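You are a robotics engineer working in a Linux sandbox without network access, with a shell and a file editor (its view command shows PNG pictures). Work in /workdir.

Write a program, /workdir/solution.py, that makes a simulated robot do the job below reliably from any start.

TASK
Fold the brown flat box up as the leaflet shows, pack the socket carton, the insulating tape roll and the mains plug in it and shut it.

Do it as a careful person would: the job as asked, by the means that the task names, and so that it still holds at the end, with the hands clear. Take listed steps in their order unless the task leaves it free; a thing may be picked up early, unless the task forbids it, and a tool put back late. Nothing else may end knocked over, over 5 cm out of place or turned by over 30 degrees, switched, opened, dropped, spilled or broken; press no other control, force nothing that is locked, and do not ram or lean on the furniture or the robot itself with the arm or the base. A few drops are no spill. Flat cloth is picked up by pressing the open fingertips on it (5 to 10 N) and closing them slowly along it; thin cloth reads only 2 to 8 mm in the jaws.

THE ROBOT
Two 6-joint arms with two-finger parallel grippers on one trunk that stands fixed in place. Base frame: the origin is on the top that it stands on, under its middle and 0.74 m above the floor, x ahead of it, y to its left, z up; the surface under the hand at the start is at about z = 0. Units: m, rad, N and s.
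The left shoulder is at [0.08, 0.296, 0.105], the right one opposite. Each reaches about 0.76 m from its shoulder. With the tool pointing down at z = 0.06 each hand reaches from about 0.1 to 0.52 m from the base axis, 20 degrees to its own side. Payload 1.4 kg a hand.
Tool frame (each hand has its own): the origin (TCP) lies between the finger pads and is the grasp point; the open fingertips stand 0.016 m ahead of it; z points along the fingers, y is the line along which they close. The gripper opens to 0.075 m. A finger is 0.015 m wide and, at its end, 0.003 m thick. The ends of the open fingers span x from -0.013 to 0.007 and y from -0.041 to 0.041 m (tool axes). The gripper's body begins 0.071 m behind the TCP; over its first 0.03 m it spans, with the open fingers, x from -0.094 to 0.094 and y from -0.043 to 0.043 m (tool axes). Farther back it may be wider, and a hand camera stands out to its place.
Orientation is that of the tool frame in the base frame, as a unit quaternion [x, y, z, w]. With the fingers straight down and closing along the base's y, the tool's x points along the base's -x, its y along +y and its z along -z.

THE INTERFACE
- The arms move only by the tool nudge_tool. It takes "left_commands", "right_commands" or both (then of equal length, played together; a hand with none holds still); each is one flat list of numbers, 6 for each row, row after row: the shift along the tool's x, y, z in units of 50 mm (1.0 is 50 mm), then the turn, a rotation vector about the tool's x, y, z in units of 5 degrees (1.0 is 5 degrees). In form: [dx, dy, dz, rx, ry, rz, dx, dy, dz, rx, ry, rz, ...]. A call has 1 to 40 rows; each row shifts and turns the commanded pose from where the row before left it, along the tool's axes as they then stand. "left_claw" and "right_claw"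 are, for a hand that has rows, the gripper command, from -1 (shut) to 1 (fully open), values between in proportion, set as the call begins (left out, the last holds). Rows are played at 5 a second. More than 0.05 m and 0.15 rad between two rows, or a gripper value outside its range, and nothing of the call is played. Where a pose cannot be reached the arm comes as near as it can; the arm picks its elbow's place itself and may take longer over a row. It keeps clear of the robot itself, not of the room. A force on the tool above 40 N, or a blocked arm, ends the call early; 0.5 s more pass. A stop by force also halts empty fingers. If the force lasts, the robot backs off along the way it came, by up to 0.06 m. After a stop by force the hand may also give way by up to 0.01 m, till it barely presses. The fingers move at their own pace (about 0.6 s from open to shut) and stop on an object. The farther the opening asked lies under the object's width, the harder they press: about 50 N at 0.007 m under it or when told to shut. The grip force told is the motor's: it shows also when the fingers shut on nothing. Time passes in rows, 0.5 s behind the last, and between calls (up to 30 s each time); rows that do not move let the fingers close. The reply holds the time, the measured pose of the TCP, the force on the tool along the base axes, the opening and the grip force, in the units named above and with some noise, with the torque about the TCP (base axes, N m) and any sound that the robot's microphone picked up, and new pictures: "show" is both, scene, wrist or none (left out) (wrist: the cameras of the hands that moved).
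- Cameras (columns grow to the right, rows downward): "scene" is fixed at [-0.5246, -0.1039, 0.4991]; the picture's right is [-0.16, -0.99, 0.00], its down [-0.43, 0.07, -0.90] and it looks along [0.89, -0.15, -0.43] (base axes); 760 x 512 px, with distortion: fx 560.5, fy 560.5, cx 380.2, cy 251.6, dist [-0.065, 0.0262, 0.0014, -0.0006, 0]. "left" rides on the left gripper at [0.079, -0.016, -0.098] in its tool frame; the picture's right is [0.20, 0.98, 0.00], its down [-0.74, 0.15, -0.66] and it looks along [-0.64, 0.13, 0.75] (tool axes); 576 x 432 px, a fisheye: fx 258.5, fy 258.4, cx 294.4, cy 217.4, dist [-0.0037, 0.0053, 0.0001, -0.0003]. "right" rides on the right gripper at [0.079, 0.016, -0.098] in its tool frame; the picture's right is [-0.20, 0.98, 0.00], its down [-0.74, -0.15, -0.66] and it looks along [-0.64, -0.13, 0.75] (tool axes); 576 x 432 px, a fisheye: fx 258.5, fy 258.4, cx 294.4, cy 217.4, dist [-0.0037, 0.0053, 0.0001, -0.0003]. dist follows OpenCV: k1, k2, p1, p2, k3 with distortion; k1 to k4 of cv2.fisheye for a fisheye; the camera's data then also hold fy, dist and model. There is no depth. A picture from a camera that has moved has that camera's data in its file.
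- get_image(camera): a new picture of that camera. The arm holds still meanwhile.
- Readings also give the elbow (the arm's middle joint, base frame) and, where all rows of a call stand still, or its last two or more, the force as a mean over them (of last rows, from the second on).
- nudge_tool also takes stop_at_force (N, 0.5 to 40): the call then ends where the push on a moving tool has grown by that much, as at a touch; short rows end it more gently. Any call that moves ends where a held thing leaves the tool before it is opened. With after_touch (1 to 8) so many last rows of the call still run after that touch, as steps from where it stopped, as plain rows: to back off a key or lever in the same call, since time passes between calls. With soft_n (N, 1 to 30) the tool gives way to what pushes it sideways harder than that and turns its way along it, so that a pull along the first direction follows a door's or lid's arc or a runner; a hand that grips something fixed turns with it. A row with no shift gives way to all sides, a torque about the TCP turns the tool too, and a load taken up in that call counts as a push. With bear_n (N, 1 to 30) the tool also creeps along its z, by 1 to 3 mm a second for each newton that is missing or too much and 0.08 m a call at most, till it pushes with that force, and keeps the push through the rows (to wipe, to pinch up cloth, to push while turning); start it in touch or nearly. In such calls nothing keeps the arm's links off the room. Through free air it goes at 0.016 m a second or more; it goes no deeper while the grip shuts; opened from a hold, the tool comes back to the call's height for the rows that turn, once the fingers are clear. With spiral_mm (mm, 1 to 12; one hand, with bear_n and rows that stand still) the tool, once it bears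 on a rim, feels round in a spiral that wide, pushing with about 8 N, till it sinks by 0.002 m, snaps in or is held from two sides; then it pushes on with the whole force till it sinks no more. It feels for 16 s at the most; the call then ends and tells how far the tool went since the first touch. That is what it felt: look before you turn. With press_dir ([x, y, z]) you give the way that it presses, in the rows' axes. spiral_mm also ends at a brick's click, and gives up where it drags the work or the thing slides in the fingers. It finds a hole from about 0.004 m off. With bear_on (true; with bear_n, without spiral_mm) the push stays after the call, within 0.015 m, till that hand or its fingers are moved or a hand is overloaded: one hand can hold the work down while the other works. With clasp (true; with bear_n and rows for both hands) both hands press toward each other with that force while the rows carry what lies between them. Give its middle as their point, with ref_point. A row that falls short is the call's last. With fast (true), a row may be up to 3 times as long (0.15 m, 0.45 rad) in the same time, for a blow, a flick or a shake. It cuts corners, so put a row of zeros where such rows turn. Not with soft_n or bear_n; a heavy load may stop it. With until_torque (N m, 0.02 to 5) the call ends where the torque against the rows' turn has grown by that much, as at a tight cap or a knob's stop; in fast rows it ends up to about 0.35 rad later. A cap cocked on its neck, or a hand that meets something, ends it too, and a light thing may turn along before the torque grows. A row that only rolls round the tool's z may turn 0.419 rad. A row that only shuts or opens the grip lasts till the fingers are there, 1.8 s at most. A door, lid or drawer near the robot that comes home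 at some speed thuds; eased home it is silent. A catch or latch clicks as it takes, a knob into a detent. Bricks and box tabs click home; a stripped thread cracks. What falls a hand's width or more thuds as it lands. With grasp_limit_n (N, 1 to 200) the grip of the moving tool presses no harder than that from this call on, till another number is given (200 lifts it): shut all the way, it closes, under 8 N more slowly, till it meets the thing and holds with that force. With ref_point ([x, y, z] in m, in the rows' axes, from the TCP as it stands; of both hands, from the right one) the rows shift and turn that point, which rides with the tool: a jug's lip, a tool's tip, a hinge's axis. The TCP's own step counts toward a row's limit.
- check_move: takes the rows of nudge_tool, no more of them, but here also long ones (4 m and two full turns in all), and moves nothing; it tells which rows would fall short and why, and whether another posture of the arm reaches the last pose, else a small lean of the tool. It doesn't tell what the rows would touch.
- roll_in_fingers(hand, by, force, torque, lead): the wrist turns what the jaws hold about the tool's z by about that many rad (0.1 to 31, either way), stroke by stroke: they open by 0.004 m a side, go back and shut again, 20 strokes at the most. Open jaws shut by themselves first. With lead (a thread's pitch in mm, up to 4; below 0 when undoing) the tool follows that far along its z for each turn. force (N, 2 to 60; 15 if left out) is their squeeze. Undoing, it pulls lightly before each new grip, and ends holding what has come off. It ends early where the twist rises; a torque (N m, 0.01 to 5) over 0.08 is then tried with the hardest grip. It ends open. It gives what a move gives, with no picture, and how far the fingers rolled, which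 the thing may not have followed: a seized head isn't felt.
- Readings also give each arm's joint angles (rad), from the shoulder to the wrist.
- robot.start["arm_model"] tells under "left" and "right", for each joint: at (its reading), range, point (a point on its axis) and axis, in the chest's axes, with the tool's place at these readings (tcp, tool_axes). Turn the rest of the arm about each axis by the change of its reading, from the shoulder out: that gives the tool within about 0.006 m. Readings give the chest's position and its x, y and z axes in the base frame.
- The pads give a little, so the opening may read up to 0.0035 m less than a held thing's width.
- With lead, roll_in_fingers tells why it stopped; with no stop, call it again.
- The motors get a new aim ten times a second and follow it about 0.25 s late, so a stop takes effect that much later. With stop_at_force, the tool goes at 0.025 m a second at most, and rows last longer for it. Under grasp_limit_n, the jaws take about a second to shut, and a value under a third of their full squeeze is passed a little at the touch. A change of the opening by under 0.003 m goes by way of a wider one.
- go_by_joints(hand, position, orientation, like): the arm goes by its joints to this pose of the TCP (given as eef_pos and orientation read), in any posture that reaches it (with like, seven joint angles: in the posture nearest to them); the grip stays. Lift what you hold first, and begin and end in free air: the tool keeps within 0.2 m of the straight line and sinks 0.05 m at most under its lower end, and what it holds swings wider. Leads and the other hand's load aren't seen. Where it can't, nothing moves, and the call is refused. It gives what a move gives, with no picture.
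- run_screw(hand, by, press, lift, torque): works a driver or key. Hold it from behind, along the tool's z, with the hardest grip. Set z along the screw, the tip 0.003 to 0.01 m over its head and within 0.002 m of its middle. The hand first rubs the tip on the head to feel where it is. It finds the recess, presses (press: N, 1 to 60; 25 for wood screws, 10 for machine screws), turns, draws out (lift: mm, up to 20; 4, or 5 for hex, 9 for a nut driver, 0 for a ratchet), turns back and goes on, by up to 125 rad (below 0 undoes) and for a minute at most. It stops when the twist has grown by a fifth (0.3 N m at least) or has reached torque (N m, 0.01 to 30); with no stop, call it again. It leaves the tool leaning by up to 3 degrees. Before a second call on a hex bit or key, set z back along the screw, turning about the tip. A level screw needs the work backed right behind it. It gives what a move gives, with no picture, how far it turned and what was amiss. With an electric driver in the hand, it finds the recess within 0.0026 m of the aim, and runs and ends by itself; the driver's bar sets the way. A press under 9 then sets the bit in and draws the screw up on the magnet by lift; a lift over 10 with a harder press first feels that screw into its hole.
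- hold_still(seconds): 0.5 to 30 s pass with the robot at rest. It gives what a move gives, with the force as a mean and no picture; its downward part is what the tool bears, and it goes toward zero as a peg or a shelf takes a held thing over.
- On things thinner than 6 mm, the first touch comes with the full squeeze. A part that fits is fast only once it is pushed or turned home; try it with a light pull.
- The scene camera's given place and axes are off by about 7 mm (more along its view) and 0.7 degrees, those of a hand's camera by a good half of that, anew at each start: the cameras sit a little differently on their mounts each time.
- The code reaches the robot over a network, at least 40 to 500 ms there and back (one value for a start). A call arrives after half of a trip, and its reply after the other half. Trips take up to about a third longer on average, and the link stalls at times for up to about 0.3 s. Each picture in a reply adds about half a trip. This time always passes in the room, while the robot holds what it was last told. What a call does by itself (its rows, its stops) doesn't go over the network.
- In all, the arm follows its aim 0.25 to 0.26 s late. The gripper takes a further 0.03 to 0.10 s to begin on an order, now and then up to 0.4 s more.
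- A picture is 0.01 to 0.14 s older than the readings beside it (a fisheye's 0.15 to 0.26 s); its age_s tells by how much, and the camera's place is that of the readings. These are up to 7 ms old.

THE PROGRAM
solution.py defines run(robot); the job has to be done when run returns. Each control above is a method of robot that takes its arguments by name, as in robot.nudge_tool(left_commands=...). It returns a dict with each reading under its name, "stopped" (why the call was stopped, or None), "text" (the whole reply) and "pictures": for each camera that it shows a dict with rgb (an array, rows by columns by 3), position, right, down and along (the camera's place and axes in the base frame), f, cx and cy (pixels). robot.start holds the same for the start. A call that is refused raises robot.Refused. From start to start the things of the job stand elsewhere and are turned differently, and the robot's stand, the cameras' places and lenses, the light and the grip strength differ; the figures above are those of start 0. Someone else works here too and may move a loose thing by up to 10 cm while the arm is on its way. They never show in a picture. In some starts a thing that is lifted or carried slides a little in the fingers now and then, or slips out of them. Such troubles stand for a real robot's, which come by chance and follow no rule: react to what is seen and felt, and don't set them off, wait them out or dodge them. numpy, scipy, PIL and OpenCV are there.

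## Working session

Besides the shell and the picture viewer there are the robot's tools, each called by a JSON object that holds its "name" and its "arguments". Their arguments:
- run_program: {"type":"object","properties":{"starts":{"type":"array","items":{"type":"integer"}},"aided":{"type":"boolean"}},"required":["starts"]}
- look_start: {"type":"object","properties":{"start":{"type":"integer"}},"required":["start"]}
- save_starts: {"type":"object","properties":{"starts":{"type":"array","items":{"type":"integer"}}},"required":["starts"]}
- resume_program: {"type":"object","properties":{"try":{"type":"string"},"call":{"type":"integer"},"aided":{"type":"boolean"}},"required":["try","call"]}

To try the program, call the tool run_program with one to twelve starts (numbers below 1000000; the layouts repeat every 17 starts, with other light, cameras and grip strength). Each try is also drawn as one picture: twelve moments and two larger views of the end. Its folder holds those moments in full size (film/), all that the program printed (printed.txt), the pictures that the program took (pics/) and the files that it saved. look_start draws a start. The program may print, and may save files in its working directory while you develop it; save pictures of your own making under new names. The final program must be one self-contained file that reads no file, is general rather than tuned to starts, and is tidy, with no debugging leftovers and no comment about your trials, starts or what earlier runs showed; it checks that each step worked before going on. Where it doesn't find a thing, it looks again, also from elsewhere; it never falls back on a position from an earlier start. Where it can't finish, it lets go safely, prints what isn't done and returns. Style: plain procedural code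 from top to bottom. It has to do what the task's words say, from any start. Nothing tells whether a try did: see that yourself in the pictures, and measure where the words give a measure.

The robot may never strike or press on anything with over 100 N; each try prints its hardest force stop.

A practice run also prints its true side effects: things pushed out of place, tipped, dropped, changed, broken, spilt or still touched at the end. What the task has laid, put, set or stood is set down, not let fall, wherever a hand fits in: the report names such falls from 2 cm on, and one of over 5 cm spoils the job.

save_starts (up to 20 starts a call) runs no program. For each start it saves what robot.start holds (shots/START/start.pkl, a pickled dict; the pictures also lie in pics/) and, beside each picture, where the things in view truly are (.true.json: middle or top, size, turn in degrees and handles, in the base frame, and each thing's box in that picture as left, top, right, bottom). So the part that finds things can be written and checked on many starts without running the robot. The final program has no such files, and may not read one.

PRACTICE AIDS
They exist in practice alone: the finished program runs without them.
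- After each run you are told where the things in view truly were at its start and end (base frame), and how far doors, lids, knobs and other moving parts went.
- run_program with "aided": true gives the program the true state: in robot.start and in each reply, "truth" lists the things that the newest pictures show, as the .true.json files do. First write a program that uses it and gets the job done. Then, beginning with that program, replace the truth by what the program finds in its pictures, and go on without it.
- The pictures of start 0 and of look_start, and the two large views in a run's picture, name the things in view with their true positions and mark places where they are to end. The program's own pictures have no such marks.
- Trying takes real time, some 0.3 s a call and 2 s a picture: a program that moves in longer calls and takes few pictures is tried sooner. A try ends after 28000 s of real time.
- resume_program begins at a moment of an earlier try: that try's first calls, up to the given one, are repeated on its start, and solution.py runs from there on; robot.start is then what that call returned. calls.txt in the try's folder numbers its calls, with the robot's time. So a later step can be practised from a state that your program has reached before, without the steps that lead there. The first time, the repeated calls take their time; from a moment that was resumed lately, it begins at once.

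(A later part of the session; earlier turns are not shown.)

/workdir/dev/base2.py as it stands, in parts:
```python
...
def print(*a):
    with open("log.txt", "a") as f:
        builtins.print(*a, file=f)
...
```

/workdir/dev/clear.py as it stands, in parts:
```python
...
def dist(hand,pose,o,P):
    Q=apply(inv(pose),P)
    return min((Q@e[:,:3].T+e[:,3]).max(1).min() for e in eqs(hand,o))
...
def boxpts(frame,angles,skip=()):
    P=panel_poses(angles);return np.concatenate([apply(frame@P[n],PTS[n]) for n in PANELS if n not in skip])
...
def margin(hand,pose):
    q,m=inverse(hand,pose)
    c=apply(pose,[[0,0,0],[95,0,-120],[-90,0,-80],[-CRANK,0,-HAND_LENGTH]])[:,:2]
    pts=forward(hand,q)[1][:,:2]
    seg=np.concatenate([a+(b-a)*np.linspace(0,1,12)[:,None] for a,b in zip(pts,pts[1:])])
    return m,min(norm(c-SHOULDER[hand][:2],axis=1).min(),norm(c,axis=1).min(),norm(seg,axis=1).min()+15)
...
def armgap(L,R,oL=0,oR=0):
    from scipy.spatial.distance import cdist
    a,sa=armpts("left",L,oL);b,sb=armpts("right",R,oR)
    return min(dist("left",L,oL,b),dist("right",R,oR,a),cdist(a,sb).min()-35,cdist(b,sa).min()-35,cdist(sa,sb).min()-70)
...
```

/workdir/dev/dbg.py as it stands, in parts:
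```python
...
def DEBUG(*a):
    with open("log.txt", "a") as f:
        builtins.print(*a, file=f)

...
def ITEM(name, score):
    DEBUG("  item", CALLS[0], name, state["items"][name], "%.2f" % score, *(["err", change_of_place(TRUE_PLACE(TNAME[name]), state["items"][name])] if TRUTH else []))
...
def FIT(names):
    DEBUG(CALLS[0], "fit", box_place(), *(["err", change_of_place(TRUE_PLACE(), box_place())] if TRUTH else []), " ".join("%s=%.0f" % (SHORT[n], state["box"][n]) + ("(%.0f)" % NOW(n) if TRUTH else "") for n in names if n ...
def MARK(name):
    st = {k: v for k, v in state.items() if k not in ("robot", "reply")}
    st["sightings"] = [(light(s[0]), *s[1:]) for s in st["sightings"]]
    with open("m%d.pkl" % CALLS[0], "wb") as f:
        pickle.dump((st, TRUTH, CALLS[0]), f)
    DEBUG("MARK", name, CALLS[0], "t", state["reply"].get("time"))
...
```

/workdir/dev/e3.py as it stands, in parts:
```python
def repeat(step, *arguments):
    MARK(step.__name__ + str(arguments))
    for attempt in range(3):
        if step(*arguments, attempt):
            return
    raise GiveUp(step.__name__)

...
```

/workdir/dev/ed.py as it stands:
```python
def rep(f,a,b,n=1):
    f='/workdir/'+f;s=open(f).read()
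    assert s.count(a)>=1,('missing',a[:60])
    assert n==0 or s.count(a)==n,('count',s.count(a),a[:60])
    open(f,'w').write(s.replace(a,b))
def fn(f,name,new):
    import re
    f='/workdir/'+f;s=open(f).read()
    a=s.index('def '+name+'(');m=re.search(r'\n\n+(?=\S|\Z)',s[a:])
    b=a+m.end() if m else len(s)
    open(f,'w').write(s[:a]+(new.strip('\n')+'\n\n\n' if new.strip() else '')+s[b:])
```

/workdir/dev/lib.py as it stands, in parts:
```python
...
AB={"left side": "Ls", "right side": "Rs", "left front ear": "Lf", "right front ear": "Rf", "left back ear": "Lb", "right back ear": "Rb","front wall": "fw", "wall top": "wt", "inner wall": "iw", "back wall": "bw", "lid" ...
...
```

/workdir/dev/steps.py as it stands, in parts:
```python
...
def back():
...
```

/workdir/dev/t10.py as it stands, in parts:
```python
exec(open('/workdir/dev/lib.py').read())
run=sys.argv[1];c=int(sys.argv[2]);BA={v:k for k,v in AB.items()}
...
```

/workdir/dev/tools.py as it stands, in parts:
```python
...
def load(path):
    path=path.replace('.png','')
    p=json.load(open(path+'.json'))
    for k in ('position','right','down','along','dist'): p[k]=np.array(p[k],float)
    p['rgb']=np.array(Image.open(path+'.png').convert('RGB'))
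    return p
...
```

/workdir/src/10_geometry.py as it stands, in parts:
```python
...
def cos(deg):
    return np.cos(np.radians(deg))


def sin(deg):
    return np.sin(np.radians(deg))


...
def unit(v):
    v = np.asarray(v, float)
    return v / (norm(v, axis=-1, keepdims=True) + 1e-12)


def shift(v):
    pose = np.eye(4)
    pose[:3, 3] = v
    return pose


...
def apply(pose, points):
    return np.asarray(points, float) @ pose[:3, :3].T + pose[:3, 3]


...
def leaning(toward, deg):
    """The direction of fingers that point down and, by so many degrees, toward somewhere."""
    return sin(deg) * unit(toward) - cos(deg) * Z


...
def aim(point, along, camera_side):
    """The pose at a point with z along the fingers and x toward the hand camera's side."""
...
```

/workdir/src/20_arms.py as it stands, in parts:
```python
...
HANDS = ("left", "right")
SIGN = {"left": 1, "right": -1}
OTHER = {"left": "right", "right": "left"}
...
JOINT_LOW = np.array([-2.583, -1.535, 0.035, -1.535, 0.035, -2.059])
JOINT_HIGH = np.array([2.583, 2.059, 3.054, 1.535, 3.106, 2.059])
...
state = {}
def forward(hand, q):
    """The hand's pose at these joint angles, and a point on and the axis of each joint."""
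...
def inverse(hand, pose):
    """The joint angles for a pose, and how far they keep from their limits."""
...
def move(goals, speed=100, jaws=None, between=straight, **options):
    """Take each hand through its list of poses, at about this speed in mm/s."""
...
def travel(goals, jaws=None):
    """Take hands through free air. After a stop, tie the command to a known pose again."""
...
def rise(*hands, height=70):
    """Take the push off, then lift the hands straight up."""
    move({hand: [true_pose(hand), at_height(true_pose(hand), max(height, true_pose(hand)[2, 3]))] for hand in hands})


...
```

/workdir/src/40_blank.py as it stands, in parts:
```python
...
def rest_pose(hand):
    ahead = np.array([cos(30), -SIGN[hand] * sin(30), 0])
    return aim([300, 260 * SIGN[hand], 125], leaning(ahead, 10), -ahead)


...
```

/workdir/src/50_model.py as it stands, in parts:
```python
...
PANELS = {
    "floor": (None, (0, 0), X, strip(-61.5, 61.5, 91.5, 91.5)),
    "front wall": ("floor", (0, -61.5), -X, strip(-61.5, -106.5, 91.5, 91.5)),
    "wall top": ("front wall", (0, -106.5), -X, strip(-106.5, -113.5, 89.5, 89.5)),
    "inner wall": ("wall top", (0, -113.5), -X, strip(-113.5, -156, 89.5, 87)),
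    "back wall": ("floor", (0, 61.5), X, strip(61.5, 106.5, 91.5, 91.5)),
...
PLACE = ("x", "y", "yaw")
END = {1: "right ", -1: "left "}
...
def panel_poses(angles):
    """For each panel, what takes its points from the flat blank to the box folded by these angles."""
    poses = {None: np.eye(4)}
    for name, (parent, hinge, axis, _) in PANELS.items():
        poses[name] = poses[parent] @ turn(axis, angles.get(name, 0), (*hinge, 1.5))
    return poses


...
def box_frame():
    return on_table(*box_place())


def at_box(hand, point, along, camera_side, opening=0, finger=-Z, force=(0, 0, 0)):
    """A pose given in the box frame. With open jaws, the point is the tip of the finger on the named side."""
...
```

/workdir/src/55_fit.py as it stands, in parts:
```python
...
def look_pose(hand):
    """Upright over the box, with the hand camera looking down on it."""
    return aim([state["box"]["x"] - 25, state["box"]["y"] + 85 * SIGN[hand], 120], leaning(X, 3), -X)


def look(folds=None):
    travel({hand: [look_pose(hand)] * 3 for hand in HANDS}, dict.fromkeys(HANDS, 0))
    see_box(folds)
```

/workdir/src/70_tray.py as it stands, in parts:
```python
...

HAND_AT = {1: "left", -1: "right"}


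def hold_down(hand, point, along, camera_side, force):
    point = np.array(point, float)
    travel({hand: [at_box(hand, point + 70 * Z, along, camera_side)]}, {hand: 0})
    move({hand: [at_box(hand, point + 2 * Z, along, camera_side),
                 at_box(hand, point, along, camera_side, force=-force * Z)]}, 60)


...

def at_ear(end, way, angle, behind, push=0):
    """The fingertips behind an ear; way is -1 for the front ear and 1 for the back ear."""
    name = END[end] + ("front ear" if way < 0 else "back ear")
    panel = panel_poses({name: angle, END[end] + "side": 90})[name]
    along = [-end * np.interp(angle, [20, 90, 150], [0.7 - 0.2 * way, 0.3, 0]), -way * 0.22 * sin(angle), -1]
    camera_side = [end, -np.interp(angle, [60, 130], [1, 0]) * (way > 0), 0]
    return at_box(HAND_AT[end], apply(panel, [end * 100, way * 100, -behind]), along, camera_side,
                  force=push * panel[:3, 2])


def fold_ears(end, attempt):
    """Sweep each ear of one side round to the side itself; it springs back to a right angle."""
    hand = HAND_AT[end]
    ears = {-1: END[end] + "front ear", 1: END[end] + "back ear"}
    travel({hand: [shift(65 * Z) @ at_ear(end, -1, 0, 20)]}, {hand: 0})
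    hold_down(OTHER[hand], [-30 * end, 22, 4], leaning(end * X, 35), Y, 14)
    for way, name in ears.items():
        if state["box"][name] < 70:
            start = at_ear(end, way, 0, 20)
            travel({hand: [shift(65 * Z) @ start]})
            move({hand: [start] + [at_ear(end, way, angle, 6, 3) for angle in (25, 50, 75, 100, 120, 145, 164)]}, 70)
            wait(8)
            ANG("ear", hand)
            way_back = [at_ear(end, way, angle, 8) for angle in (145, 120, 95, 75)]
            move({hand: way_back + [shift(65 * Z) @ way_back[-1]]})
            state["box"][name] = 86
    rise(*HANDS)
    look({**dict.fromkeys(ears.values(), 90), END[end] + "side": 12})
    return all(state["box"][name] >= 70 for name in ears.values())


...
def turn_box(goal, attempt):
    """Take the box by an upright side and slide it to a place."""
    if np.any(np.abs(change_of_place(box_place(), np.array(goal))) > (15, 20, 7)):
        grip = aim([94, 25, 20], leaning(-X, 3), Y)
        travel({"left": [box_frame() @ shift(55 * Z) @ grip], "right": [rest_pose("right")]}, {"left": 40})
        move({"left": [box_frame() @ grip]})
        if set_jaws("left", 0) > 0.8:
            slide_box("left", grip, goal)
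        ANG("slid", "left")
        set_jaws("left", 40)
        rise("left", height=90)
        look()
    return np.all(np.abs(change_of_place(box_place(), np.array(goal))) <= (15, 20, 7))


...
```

```bash
cd /workdir && cat > dev/t11.py <<'EOF'
exec(open('/workdir/dev/clear.py').read())
import re
o=pickle.load(open('runs/053_start2/cm.pkl','rb'))
D=[]
for L,path,t in o:
    m=re.search(r'\(row (\d+): ([^;]*);',t)
    if m and 'other arm' in m.group(2) and int(m.group(1))>1:
        k=int(m.group(1))-1; D.append((L,shift(-5*Y)@path[k],t))
g=np.array([armgap(L,R) for L,R,t in D]);print(np.percentile(g,[1,5,25,50,75,95,99]))
for i in np.argsort(g)[np.r_[0:300:30,-12:0]]:
    L,R,t=D[i];a=forward('left',inverse('left',L)[0])[1];b=forward('right',inverse('right',R)[0])[1]
    print(round(g[i]),'palm',round(norm(a[4]-b[4])),'wrist',round(norm(a[3]-b[3])),'tip',round(norm((L-R)[:3,3])),'cam',round(norm(apply(L,[79,-16,-114])-apply(R,[79,16,-114]))),t[28:60])
EOF
python3 dev/t11.py
```

```text
[-20.91 -16.31 -11.09  -0.75  14.35  36.06  48.13]
-27 palm 164 wrist 164 tip 80 cam 142  row 28, 29, 30, 31, 32, 33, 34,
-16 palm 130 wrist 136 tip 57 cam 229  row 31, 32, 33, 34, 35, 36, 37,
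-13 palm 156 wrist 205 tip 47 cam 56  row 40 (row 40: the arm would m
-10 palm 133 wrist 162 tip 83 cam 250  row 27, 28, 29, 30, 31, 32, 33,
-5 palm 201 wrist 229 tip 71 cam 185  row 32, 33, 34, 35, 36, 37, 38,
-2 palm 135 wrist 137 tip 77 cam 207  row 29, 30, 31, 32, 33, 34, 35,
2 palm 136 wrist 149 tip 112 cam 223  row 26, 27, 28, 29, 30, 31, 32,
7 palm 127 wrist 139 tip 136 cam 232  row 22, 23, 24, 25, 26, 27, 28,
13 palm 126 wrist 127 tip 147 cam 158  row 19, 20, 21, 22, 23, 24, 25,
20 palm 226 wrist 227 tip 82 cam 142  row 29, 30, 31, 32, 33, 34, 35,
40 palm 251 wrist 273 tip 183 cam 232  row 14, 15, 16, 17, 18, 19, 20,
41 palm 159 wrist 159 tip 203 cam 313  row 10, 11, 12, 13, 14, 15, 16,
41 palm 144 wrist 145 tip 148 cam 127  row 19, 20, 21, 22, 23, 24, 25,
41 palm 218 wrist 216 tip 185 cam 224  row 15, 16, 17, 18, 19, 20, 21,
45 palm 173 wrist 181 tip 151 cam 141  row 18, 19, 20, 21, 22, 23, 24,
45 palm 245 wrist 260 tip 243 cam 239  row 5, 6, 7, 8, 9, 10, 11, 12, 
46 palm 162 wrist 162 tip 182 cam 194  row 14, 15, 16, 17, 18, 19, 20,
46 palm 227 wrist 240 tip 204 cam 243  row 10, 11, 12, 13, 14, 15, 16,
49 palm 154 wrist 153 tip 199 cam 269  row 11, 12, 13, 14, 15, 16, 17,
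49 palm 227 wrist 244 tip 221 cam 236  row 9, 10, 11, 12, 13, 14, 15, 
50 palm 167 wrist 166 tip 181 cam 261  row 13, 14, 15, 16, 17, 18, 19,
52 palm 170 wrist 170 tip 210 cam 268  row 9, 10, 11, 12, 13, 14, 15, 
```

View /workdir/runs/051_start0/film/11_491s.png

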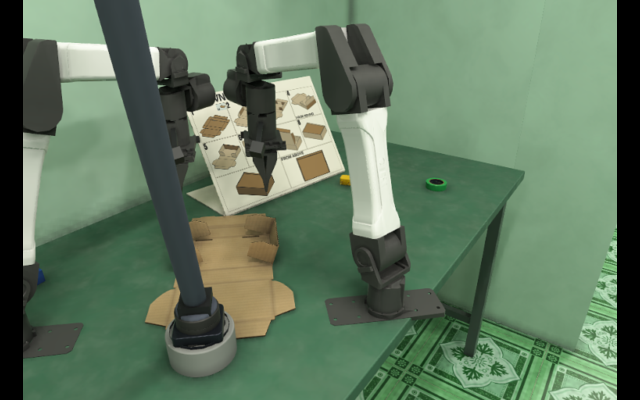

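```bash
cd /workdir && cat > dev/t11.py <<'EOF'
exec(open('/workdir/dev/lib.py').read())
import re
o=pickle.load(open('runs/053_start2/cm.pkl','rb'))
D=[]
for L,path,t in o:
    m=re.search(r'\(row (\d+): ([^;]*);',t)
    if m and 'other arm' in m.group(2) and int(m.group(1))>1:
        k=int(m.group(1))-1; D.append((L,shift(-5*Y)@path[k]))
def pts(hand,P):
    _,J,A=forward(hand,inverse(hand,P)[0]); return J[2],J[3],J[4],A[4]*SIGN[hand],unit(J[4]-J[3])
PL=np.array([d[0] for d in D]);PR=np.array([d[1] for d in D])
JL=np.array([pts('left',d[0]) for d in D]);JR=np.array([pts('right',d[1]) for d in D])
T=np.linspace(0,1,7)[None,:,None]
def spheres(P,J,v,s):
    f=lambda p:(P[:,:3,:3]@np.array(p)+P[:,:3,3])
    segs=[(J[:,1],J[:,2]+v[0]*J[:,3]+v[16]*J[:,4],v[1]),(J[:,2],f([v[2],0,v[3]]),v[4]),(f([v[5],0,v[6]]),f([v[7],0,v[8]]),v[9]),(f([v[10],-s*v[11],v[12]]),f([v[13],0,v[14]]),v[15]),(f([v[17],v[18],v[19]]),f([v[17],-v[18],v[19]]),v[20])]
    return np.concatenate([a[:,None]+(b-a)[:,None]*T for a,b,r in segs],1),np.repeat([r for a,b,r in segs],7)
def gap(v,arg=False):
    a,ra=spheres(PL,JL,v,1);b,rb=spheres(PR,JR,v,-1)
    g=(norm(a[:,:,None]-b[:,None],axis=3)-ra[:,None]-rb[None]).reshape(len(D),-1)
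    if arg: k=g.argmin(1); return [tuple(sorted((i//35//7,i%35//7))) for i in k]
    return g.min(1)
rng=np.random.default_rng(0);res=[]
v0=np.array([45,45,-44,-100,45,-30,-70,0,-10,25,79,16,-114,0,-114,30.,0,-70,20,-90,30])
for i in range(6):
    s=v0+rng.normal(0,10,21)*(i>0)
    r=least_squares(lambda v:np.r_[gap(v),(v-v0)/10],s,loss='soft_l1',f_scale=3,max_nfev=30);res.append((r.cost,r.x));print(round(r.cost),r.x.round())
v=min(res,key=lambda r:r[0])[1];g=gap(v);print(np.percentile(g,[1,5,25,50,75,95,99]))
import collections;print(collections.Counter((int(a),int(b)) for a,b in gap(v,True)))
EOF
python3 dev/t11.py
```

```text
3473 [  69.   32.  -26. -121.   28.  -42.  -73.   -2.   -5.    7.   88.   26. -124.    1. -111.    5.   11.  -89.   37.  -99.    5.]
4137 [  83.   25.  -43. -144.   26.   75. -145.  -89. -100.   16.  106.   29.  -92.   -0.  -64.   -2.   15.  -54.   81. -166.   -8.]
4338 [  69.   33.  -62. -121.   30.  -14.  -62.   26.   19.    6.  101.   41. -124.   -6. -141.   -4.   10.  -61.    5. -104.   15.]
2929 [  79.   26.  -44. -173.   33.  -45. -132.  132.  -69.    4.   86.   30. -126.  -18. -119.    5.   14.  -95.   49.  -98.    5.]
3756 [  63.   36.  -31.  -88.   10.  -28.  -60.   -0.   -6.    7.  101.   41. -109.  -13. -135.    7.    5.  -93.   41.  -97.    6.]
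2938 [  75.   28.  -44. -171.   34.  -17.  -69.   15.   76.    7.   86.   29. -125.    0. -108.    5.   14.  -95.   46. -100.    3.]
[-14.19  -9.12  -3.31  -0.18   3.17  12.28  18.29]
Counter({(0, 0): 141, (0, 1): 56, (0, 4): 25, (0, 3): 23, (3, 4): 19, (1, 3): 16, (1, 4): 13, (4, 4): 11, (2, 3): 9, (2, 4): 7, (3, 3): 5, (2, 2): 3, (1, 2): 2, (0, 2): 1})
```

```bash
cd /workdir && cat > dev/dry.py <<'EOF'
exec(open('/workdir/dev/clear.py').read())
import inspect
np.set_printoptions(precision=0)
def CHECK(*a): pass
ANG=MARK=FIT=ITEM=DEBUG=CHECK
T7=np.linspace(0,1,7)[:,None]
def balls(hand,P):
    _,J,A=forward(hand,inverse(hand,P)[0]);f=lambda p:apply(P,p);s=SIGN[hand]
    segs=[(J[3],J[4]+76*s*A[4]+14*unit(J[4]-J[3]),28),(J[4],f([-44,0,-125]),32),(f([-30,0,-72]),f([0,0,-5]),8),(f([87,-s*29,-125]),f([0,0,-110]),6),(f([-95,46,-99]),f([-95,-46,-99]),5),(J[2],J[3],30)]
    return np.concatenate([a+(b-a)*T7 for a,b,r in segs]),np.repeat([r for a,b,r in segs],7)
def gap2(L,R):
    (a,ra),(b,rb)=balls('left',L),balls('right',R)
    return (norm(a[:,None]-b[None],axis=2)-ra[:,None]-rb[None]).min()
LOG=[];OPENING={h:0 for h in HANDS};HELD={h:0 for h in HANDS}
def read_pose(h): return state['command'][h]
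def read_opening(h): return max(OPENING[h],HELD[h])
def wait(s): pass
def see_box(*a,**k): pass
def command_for(h,p): return p
def true_pose(h): return state['command'][h]
goal_pose=true_pose
def play(paths,jaws=None,**o):
    OPENING.update(jaws or {})
    who='/'.join('%s:%d'%(f.function,f.lineno) for f in inspect.stack()[1:6] if f.function not in('move','travel','<module>','dry','<lambda>'))
    worst={}
    for i in range(max(map(len,paths.values()))):
        for h,p in paths.items():
            state['command'][h]=p[i];q=inverse(h,p[i])[0];m,c=margin(h,p[i])
            j=np.minimum(q-JOINT_LOW,JOINT_HIGH-q)
            b,r=balls(h,p[i]);low=(b[:,2]-r)[np.r_[0:14,21:42]].min()
            for k,v,lim,note in((h[0]+'J',100*m,12,'j%d'%(j.argmin()+1) if j.min()<=m else 'far'),(h[0]+'base',c,100,''),(h[0]+'low',low,14,'')):
                if v<min(lim,worst.get(k,(1e9,))[0]): worst[k]=(v,note,i)
        g=gap2(*[state['command'][h] for h in HANDS])
        if g<min(30,worst.get('gap',(1e9,))[0]): worst['gap']=(g,'',i)
    LOG.append(i+3.5)
    if worst: print('  ',who,' '.join('%s=%.0f%s@%d'%(k,*v) for k,v in worst.items()),'of',i+1)
    return True
def dry(place,f,*a,**angles):
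    state['box'].update(zip(PLACE,place));state['box'].update({k:angles[v] for k,v in AB.items() if v in angles})
    LOG.clear();print(f.__name__,a,place);f(*a);print('   t %.0f'%(sum(LOG)/5))
state.update(adrift=set(),clicks=0,items={},box=dict.fromkeys(PANELS,0.0),command={h:rest_pose(h) for h in HANDS})
EOF
cd dev && python3 - <<'EOF'
from ed import *
rep('src/55_fit.py','85 * SIGN[hand], 120], leaning(X, 3), -X)','90 * SIGN[hand], 120], leaning(X - 2 * SIGN[hand] * Y, 12), -X)')
rep('src/55_fit.py','"""Upright over the box,','"""Over the box,')
fn('src/70_tray.py','at_ear','''
def at_ear(end, way, angle, behind, push=0):
    """The fingertips behind an ear; way is -1 for the front ear and 1 for the back ear."""
    name = END[end] + ("front ear" if way < 0 else "back ear")
    panel = panel_poses({name: angle, END[end] + "side": 90})[name]
    along = [-end * np.interp(angle, [20, 90, 145], [0.65 - 0.2 * way, 0.45, 0.25]), -way * angle / 400, -1]
    camera_side = [end, -np.interp(angle, [60, 140], [1, 0]) * (way > 0), 0]
    return at_box(HAND_AT[end], apply(panel, [end * 100, way * 100, -behind]), along, camera_side,
                  force=push * panel[:3, 2])
''')
rep('src/70_tray.py','[-30 * end, 22, 4], leaning(end * X, 35), Y, 14)','[-25 * end, 12, 4], leaning(end * X, 25), Y, 14)')
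rep('src/70_tray.py','(25, 50, 75, 100, 120, 145, 164)','(25, 50, 75, 100, 120, 144)')
rep('src/70_tray.py','(145, 120, 95, 75)','(120, 95, 75)')
rep('src/70_tray.py','ANG("ear", hand)','ANG("ear", *HANDS)')
EOF
cat > d1.py <<'EOF'
exec(open('/workdir/dev/dry.py').read())
P=(250,0,90)
for e in (1,-1): dry(P,fold_side,e,0)
for e in (1,-1): dry(P,fold_ears,e,0)
HELD['left']=2;dry(P,turn_box,(280,-38,0),0)
HELD['right']=8;dry((280,-38,0),fold_front,0)
EOF
python3 d1.py
```

```text
fold_side (1, 0) (250, 0, 90)
   fold_side:28 llow=11@3 of 4
   fold_side:30 llow=4@1 of 7
   fold_side:36 llow=11@6 of 7
   fold_side:37 llow=10@1 of 14
   t 24
fold_side (-1, 0) (250, 0, 90)
   fold_side:28 rlow=11@3 of 4
   fold_side:30 rlow=4@1 of 7
   fold_side:36 rlow=11@6 of 7
   fold_side:37 rlow=10@1 of 14
   t 24
fold_ears (1, 0) (250, 0, 90)
   fold_ears:68 gap=22@15 of 18
   fold_ears:72 gap=17@1 of 8
   fold_ears:68 lbase=95@9 of 18
   fold_ears:72 lbase=100@11 of 12
   rise:174/fold_ears:74 lbase=100@0 of 7
   t 30
fold_ears (-1, 0) (250, 0, 90)
   fold_ears:68 gap=22@15 of 18
   fold_ears:72 gap=17@1 of 8
   fold_ears:68 rbase=95@9 of 18
   fold_ears:72 rbase=100@11 of 12
   rise:174/fold_ears:74 rbase=100@0 of 7
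   t 30
turn_box ((280, -38, 0), 0) (250, 0, 90)
   slide_box:83/turn_box:96 lJ=11j4@18 of 19
   set_jaws:178/turn_box:98 lJ=11j4@0 of 4
   rise:174/turn_box:99 lJ=-31j4@4 of 5
   look:97/turn_box:100 lJ=-21j4@0 of 16
   t 15
fold_front (0,) (280, -38, 0)
   raise_front:125/fold_front:183 rlow=11@5 llow=-25@15 of 16
   raise_front:126/fold_front:183 rlow=5@1 of 7
   raise_front:129/fold_front:183 rlow=11@0 of 5
   raise_front:132/fold_front:183 rlow=10@6 of 7
   rise:174/raise_front:133/fold_front:183 llow=-25@0 of 7
   raise_front:134/fold_front:183 llow=-2@8 of 9
   raise_front:135/fold_front:183 rlow=9@3 of 13
   rise:174/fold_front:191 llow=-2@0 of 10
   t 65
```

```bash
cd /workdir/dev && sed -i "s/low,14,/low,-30,/" dry.py && cat > d2.py <<'EOF'
exec(open('/workdir/dev/dry.py').read())
state['box'].update(x=250,y=0,yaw=90)
F=box_frame()
for hx,hy,hl,hc in((-25,12,25,0),(-30,12,28,0),(-25,12,25,.4),(-30,10,20,.6),(-25,10,25,.7),(-25,5,15,1.5)):
    H=at_box('right',[hx,hy,4],leaning(X,hl),[hc,1,0],force=-14*Z);H0=at_box('right',[hx,hy,4],leaning(X,hl),[hc,1,0])
    P=boxpts(F,{'left side':80,'left front ear':92,'left back ear':92},[n for n in PANELS if not n.startswith('left')])
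    s=''
    for way in(-1,1):
        s+=' | '+' '.join('%.0f'%min(gap2(at_ear(1,way,a,6,3),h) for h in (H,H0)) for a in(50,75,100,120,144))
    print((hx,hy,hl,hc),'clear %.0f J %.2f'%(dist('right',H0,0,P),inverse('right',H)[1]),s)
EOF
python3 d2.py
```

```text
(-25, 12, 25, 0) clear 5 J 0.81  | 59 35 18 11 12 | 64 43 34 39 43
(-30, 12, 28, 0) clear 2 J 0.76  | 71 45 27 21 22 | 74 54 45 50 53
(-25, 12, 25, 0.4) clear 2 J 0.76  | 72 51 36 35 40 | 56 32 5 15 22
(-30, 10, 20, 0.6) clear 5 J 0.79  | 69 47 33 31 36 | 60 37 4 0 6
(-25, 10, 25, 0.7) clear 1 J 0.73  | 80 58 45 43 47 | 64 42 8 2 10
(-25, 5, 15, 1.5) clear 5 J 0.34  | 61 40 25 23 28 | 79 64 43 22 -7
```

```bash
cd /workdir/dev && python3 - <<'EOF'
from ed import *
fn('src/70_tray.py','fold_ears','''
def fold_ear(end, way):
    """Sweep an ear round well past the right angle to which it springs back."""
    hand, start = HAND_AT[end], at_ear(end, way, 0, 20)
    travel({hand: [shift(65 * Z) @ start]}, {hand: 0})
    hold_down(OTHER[hand], [-30 * end, -92 * way, 4], leaning(end * X, 30), -end * X, 18)
    move({hand: [start] + [at_ear(end, way, angle, 6, 3) for angle in (25, 50, 75, 100, 120, 144)]}, 70)
    wait(8)
    ANG("ear", *HANDS)
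    way_back = [at_ear(end, way, angle, 8) for angle in (120, 95, 75)]
    move({hand: way_back + [shift(65 * Z) @ way_back[-1], shift(65 * Z) @ start]})
    rise(OTHER[hand])
    state["box"][EARS[end, way]] = 86


def fold_ears(attempt):
    for ear, name in EARS.items():
        if state["box"][name] < 70:
            fold_ear(*ear)
    look({**dict.fromkeys(EARS.values(), 90), "left side": 12, "right side": 12})
    return all(state["box"][name] >= 70 for name in EARS.values())
''')
rep('src/70_tray.py','''    name = END[end] + ("front ear" if way < 0 else "back ear")
    panel = panel_poses({name: angle, END[end] + "side": 90})[name]''','''    panel = panel_poses({EARS[end, way]: angle, END[end] + "side": 90})[EARS[end, way]]''')
rep('src/70_tray.py','''HAND_AT = {1: "left", -1: "right"}
''','''HAND_AT = {1: "left", -1: "right"}
EARS = {(1, -1): "right front ear", (1, 1): "right back ear", (-1, -1): "left front ear", (-1, 1): "left back ear"}
''')
rep('src/70_tray.py','aim([94, 25, 20], leaning(-X, 3), Y)','aim([93, -5, 20], leaning(-Y, 25), Y)')
EOF
cat > ../src/75_lid.py <<'EOF'

# ---------------------------------------------------------------- the back wall, the wings and the flap
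# The right hand holds the box by its front wall while the left hand works on the lid.

WALL_GRIP = aim([-20, -58, 14], leaning(X, 30), -X)
WING_BENDS = [(45, 50), (45, 100), (45, 158), (38, 110), (35, 85)]
# For each tab of the lid: the box's place, the pinch on the flat blank, and the back wall's and the tab's angles.
TABS = {
    "right wing": ((305, -75, 28), aim([113, 183, 1.5], [-sin(25), -cos(25), 0], -X), WING_BENDS),
    "left wing": ((305, -130, -5), aim([-113, 183, 1.5], [sin(25), -cos(25), 0], X), WING_BENDS),
    "flap": ((305, -100, -5), aim([30, 238, 1.5], [sin(40), -cos(40), 0], -X),
             [(28, 45), (12, 90), (2, 142), (8, 110), (14, 80)]),
}


def at_tab(name, wall, angle, back=0):
    return box_frame() @ panel_poses({"back wall": wall, name: angle})[name] @ TABS[name][1] @ shift(-back * Z)
EOF
cat > d2.py <<'EOF'
exec(open('/workdir/dev/dry.py').read())
def ev(name,place):
    state['box'].update(zip(PLACE,place));B=TABS[name][2]
    ps=[shift(40*Z)@at_tab(name,34,0,60),at_tab(name,34,0,50),at_tab(name,34,0)]+[at_tab(name,*b) for b in B]+[at_tab(name,*B[-1],55)]
    R=box_frame()@WALL_GRIP
    m=[margin('left',p) for p in ps]
    return min(100*min(x[0] for x in m),min(x[1] for x in m)-85,100*margin('right',R)[0]),np.round([100*x[0] for x in m]),round(min(x[1] for x in m))
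for name,old in zip(TABS,((320,-70,28),(325,-85,-5),(325,-70,-5))):
    print(name,old,ev(name,old))
    r=sorted([(ev(name,p),p) for p in product((280,300),range(-190,-40,20),range(-30,41,7))],key=lambda x:-x[0][0])
    for x in r[:5]:print('  ',x)
EOF
python3 d2.py; cat > d1.py <<'EOF'
exec(open('/workdir/dev/dry.py').read())
P=(250,0,90)
dry(P,fold_ears,0)
HELD['left']=2;dry(P,turn_box,(280,-38,0),0)
EOF
python3 d1.py
```

```text
right wing (320, -70, 28) (np.float64(20.737939569102124), array([21., 42., 50., 42., 59., 69., 83., 76., 55.]), 196)
   ((np.float64(54.89088798182233), array([55., 56., 64., 61., 55., 96., 81., 84., 66.]), 145), (300, -170, 33))
   ((np.float64(52.655541854198354), array([53., 54., 60., 60., 57., 98., 82., 84., 65.]), 144), (300, -150, 33))
   ((np.float64(52.391495475239225), array([58., 60., 67., 61., 52., 94., 79., 84., 66.]), 146), (300, -190, 33))
   ((np.float64(50.83094792695376), array([51., 52., 57., 59., 58., 92., 82., 84., 64.]), 146), (300, -130, 33))
   ((np.float64(49.82642143753567), array([50., 50., 54., 57., 59., 85., 82., 83., 62.]), 150), (300, -110, 33))
left wing (325, -85, -5) (np.float64(-32.24214725327781), array([-1.,  2.,  1., 80., 40., 16., 44., 68., 44.]), 53)
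   ((np.float64(15.083126636778932), array([24., 15., 18., 86., 37., 19., 48., 75., 55.]), 110), (300, -190, -9))
   ((np.float64(12.105762665581699), array([21., 12., 12., 86., 39., 19., 48., 74., 53.]), 112), (300, -170, -9))
   ((np.float64(10.892076423960662), array([29., 12., 11., 85., 42., 26., 52., 76., 55.]), 100), (280, -170, -9))
   ((np.float64(7.6419291571494075), array([37., 18.,  8., 77., 51., 47., 62., 78., 55.]), 95), (300, -90, 5))
   ((np.float64(7.634811516076212), array([17., 10.,  8., 85., 40., 18., 47., 73., 51.]), 94), (300, -150, -9))
flap (325, -70, -5) (np.float64(43.35456976297935), array([64., 50., 50., 80., 89., 43., 77., 84., 89.]), 156)
   ((np.float64(53.67682920118981), array([ 56.,  57.,  65.,  98., 103.,  54.,  96., 103., 106.]), 231), (300, -130, -30))
   ((np.float64(52.73536820114363), array([ 53.,  54.,  62., 109., 105.,  53.,  96., 106., 105.]), 228), (280, -110, -30))
   ((np.float64(52.43065746989356), array([ 52.,  54.,  61., 102., 109.,  55.,  98., 109., 107.]), 237), (300, -110, -30))
   ((np.float64(52.277387418264), array([ 60.,  61.,  69.,  93.,  96.,  52.,  94.,  97., 100.]), 226), (300, -150, -30))
   ((np.float64(51.46755510703915), array([ 56.,  58.,  66., 106., 110.,  51.,  94., 110., 106.]), 222), (280, -130, -30))
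fold_ears (0,) (250, 0, 90)
   fold_ear:63/fold_ears:75 lbase=95@9 of 18
   fold_ear:67/fold_ears:75 lbase=100@11 of 16
   fold_ear:63/fold_ears:75 rbase=95@9 of 18
   fold_ear:67/fold_ears:75 rbase=100@11 of 16
   look:97/fold_ears:76 rbase=94@10 of 22
   t 69
turn_box ((280, -38, 0), 0) (250, 0, 90)
   t 15
```

```bash
cd /workdir/dev && cat > d2.py <<'EOF'
exec(open('/workdir/dev/dry.py').read())
def ev(name,place,a):
    TABS[name]=(0,aim([-113, 183, 1.5], [sin(a), -cos(a), 0], X), WING_BENDS)
    state['box'].update(zip(PLACE,place));B=TABS[name][2]
    ps=[shift(40*Z)@at_tab(name,34,0,60),at_tab(name,34,0,50),at_tab(name,34,0)]+[at_tab(name,*b) for b in B]+[at_tab(name,*B[-1],55)]
    R=box_frame()@WALL_GRIP
    m=[margin('left',p) for p in ps];J=[int(np.minimum(q-JOINT_LOW,JOINT_HIGH-q).argmin()+1) for q in [inverse('left',p)[0] for p in ps]]
    return round(min(100*min(x[0] for x in m),min(x[1] for x in m)-85,100*margin('right',R)[0])),np.round([100*x[0] for x in m]),round(min(x[1] for x in m)),J
for a in (5,12,18,25,35):
    r=sorted([(ev('left wing',p,a),p) for p in product((285,305),range(-170,-40,30),range(-16,27,6))],key=lambda x:-x[0][0])
    for x in r[:3]:print(a,*x)
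EOF
python3 d2.py
```

```text
5 (17, array([19., 21., 17., 78., 94., 94., 84., 69., 75.]), 103, [6, 6, 3, 3, 4, 5, 3, 3, 3]) (305, -140, 2)
5 (13, array([26., 24., 23., 87., 96., 97., 91., 76., 79.]), 98, [6, 3, 3, 3, 4, 5, 3, 3, 3]) (305, -170, 2)
5 (9, array([30., 20., 15., 76., 95., 91., 79., 65., 71.]), 94, [6, 3, 3, 3, 4, 3, 3, 3, 3]) (285, -140, 2)
12 (15, array([23., 19., 18., 90., 75., 75., 90., 88., 83.]), 100, [6, 3, 3, 3, 4, 4, 4, 3, 4]) (285, -170, -4)
12 (14, array([14., 16., 20., 93., 73., 70., 87., 93., 81.]), 117, [6, 6, 3, 3, 4, 4, 4, 3, 4]) (305, -170, -4)
12 (14, array([36., 18., 14., 86., 78., 80., 93., 81., 83.]), 100, [3, 3, 3, 3, 4, 4, 4, 3, 4]) (305, -140, 2)
18 (17, array([26., 17., 17., 93., 59., 53., 72., 92., 70.]), 107, [6, 3, 3, 4, 4, 4, 4, 4, 4]) (305, -170, -4)
18 (10, array([32., 27., 12., 78., 66., 70., 78., 69., 63.]), 95, [1, 3, 3, 3, 4, 4, 4, 3, 4]) (305, -50, 14)
18 (9, array([ 9., 10., 14., 91., 55., 42., 65., 87., 64.]), 110, [6, 6, 3, 4, 4, 4, 4, 4, 4]) (285, -170, -10)
25 (12, array([15., 12., 13., 86., 37., 14., 45., 73., 52.]), 114, [6, 3, 3, 4, 4, 4, 4, 4, 4]) (305, -170, -10)
25 (12, array([31., 15., 16., 85., 43., 32., 55., 79., 58.]), 97, [3, 3, 3, 4, 4, 4, 4, 4, 4]) (305, -170, -4)
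25 (11, array([23., 11., 11., 85., 40., 21., 49., 75., 54.]), 106, [6, 3, 3, 4, 4, 4, 4, 4, 4]) (285, -170, -10)
35 (7, array([30., 23.,  7., 64., 32., 19., 41., 60., 38.]), 93, [1, 3, 3, 4, 4, 4, 4, 4, 4]) (285, -80, 2)
35 (3, array([36., 16.,  3., 67., 30., 13., 39., 60., 38.]), 100, [3, 3, 3, 4, 4, 4, 4, 4, 4]) (305, -80, 2)
35 (2, array([26.,  9.,  8., 73., 24.,  2., 33., 60., 39.]), 98, [3, 3, 3, 4, 4, 4, 4, 4, 4]) (305, -140, -4)
```

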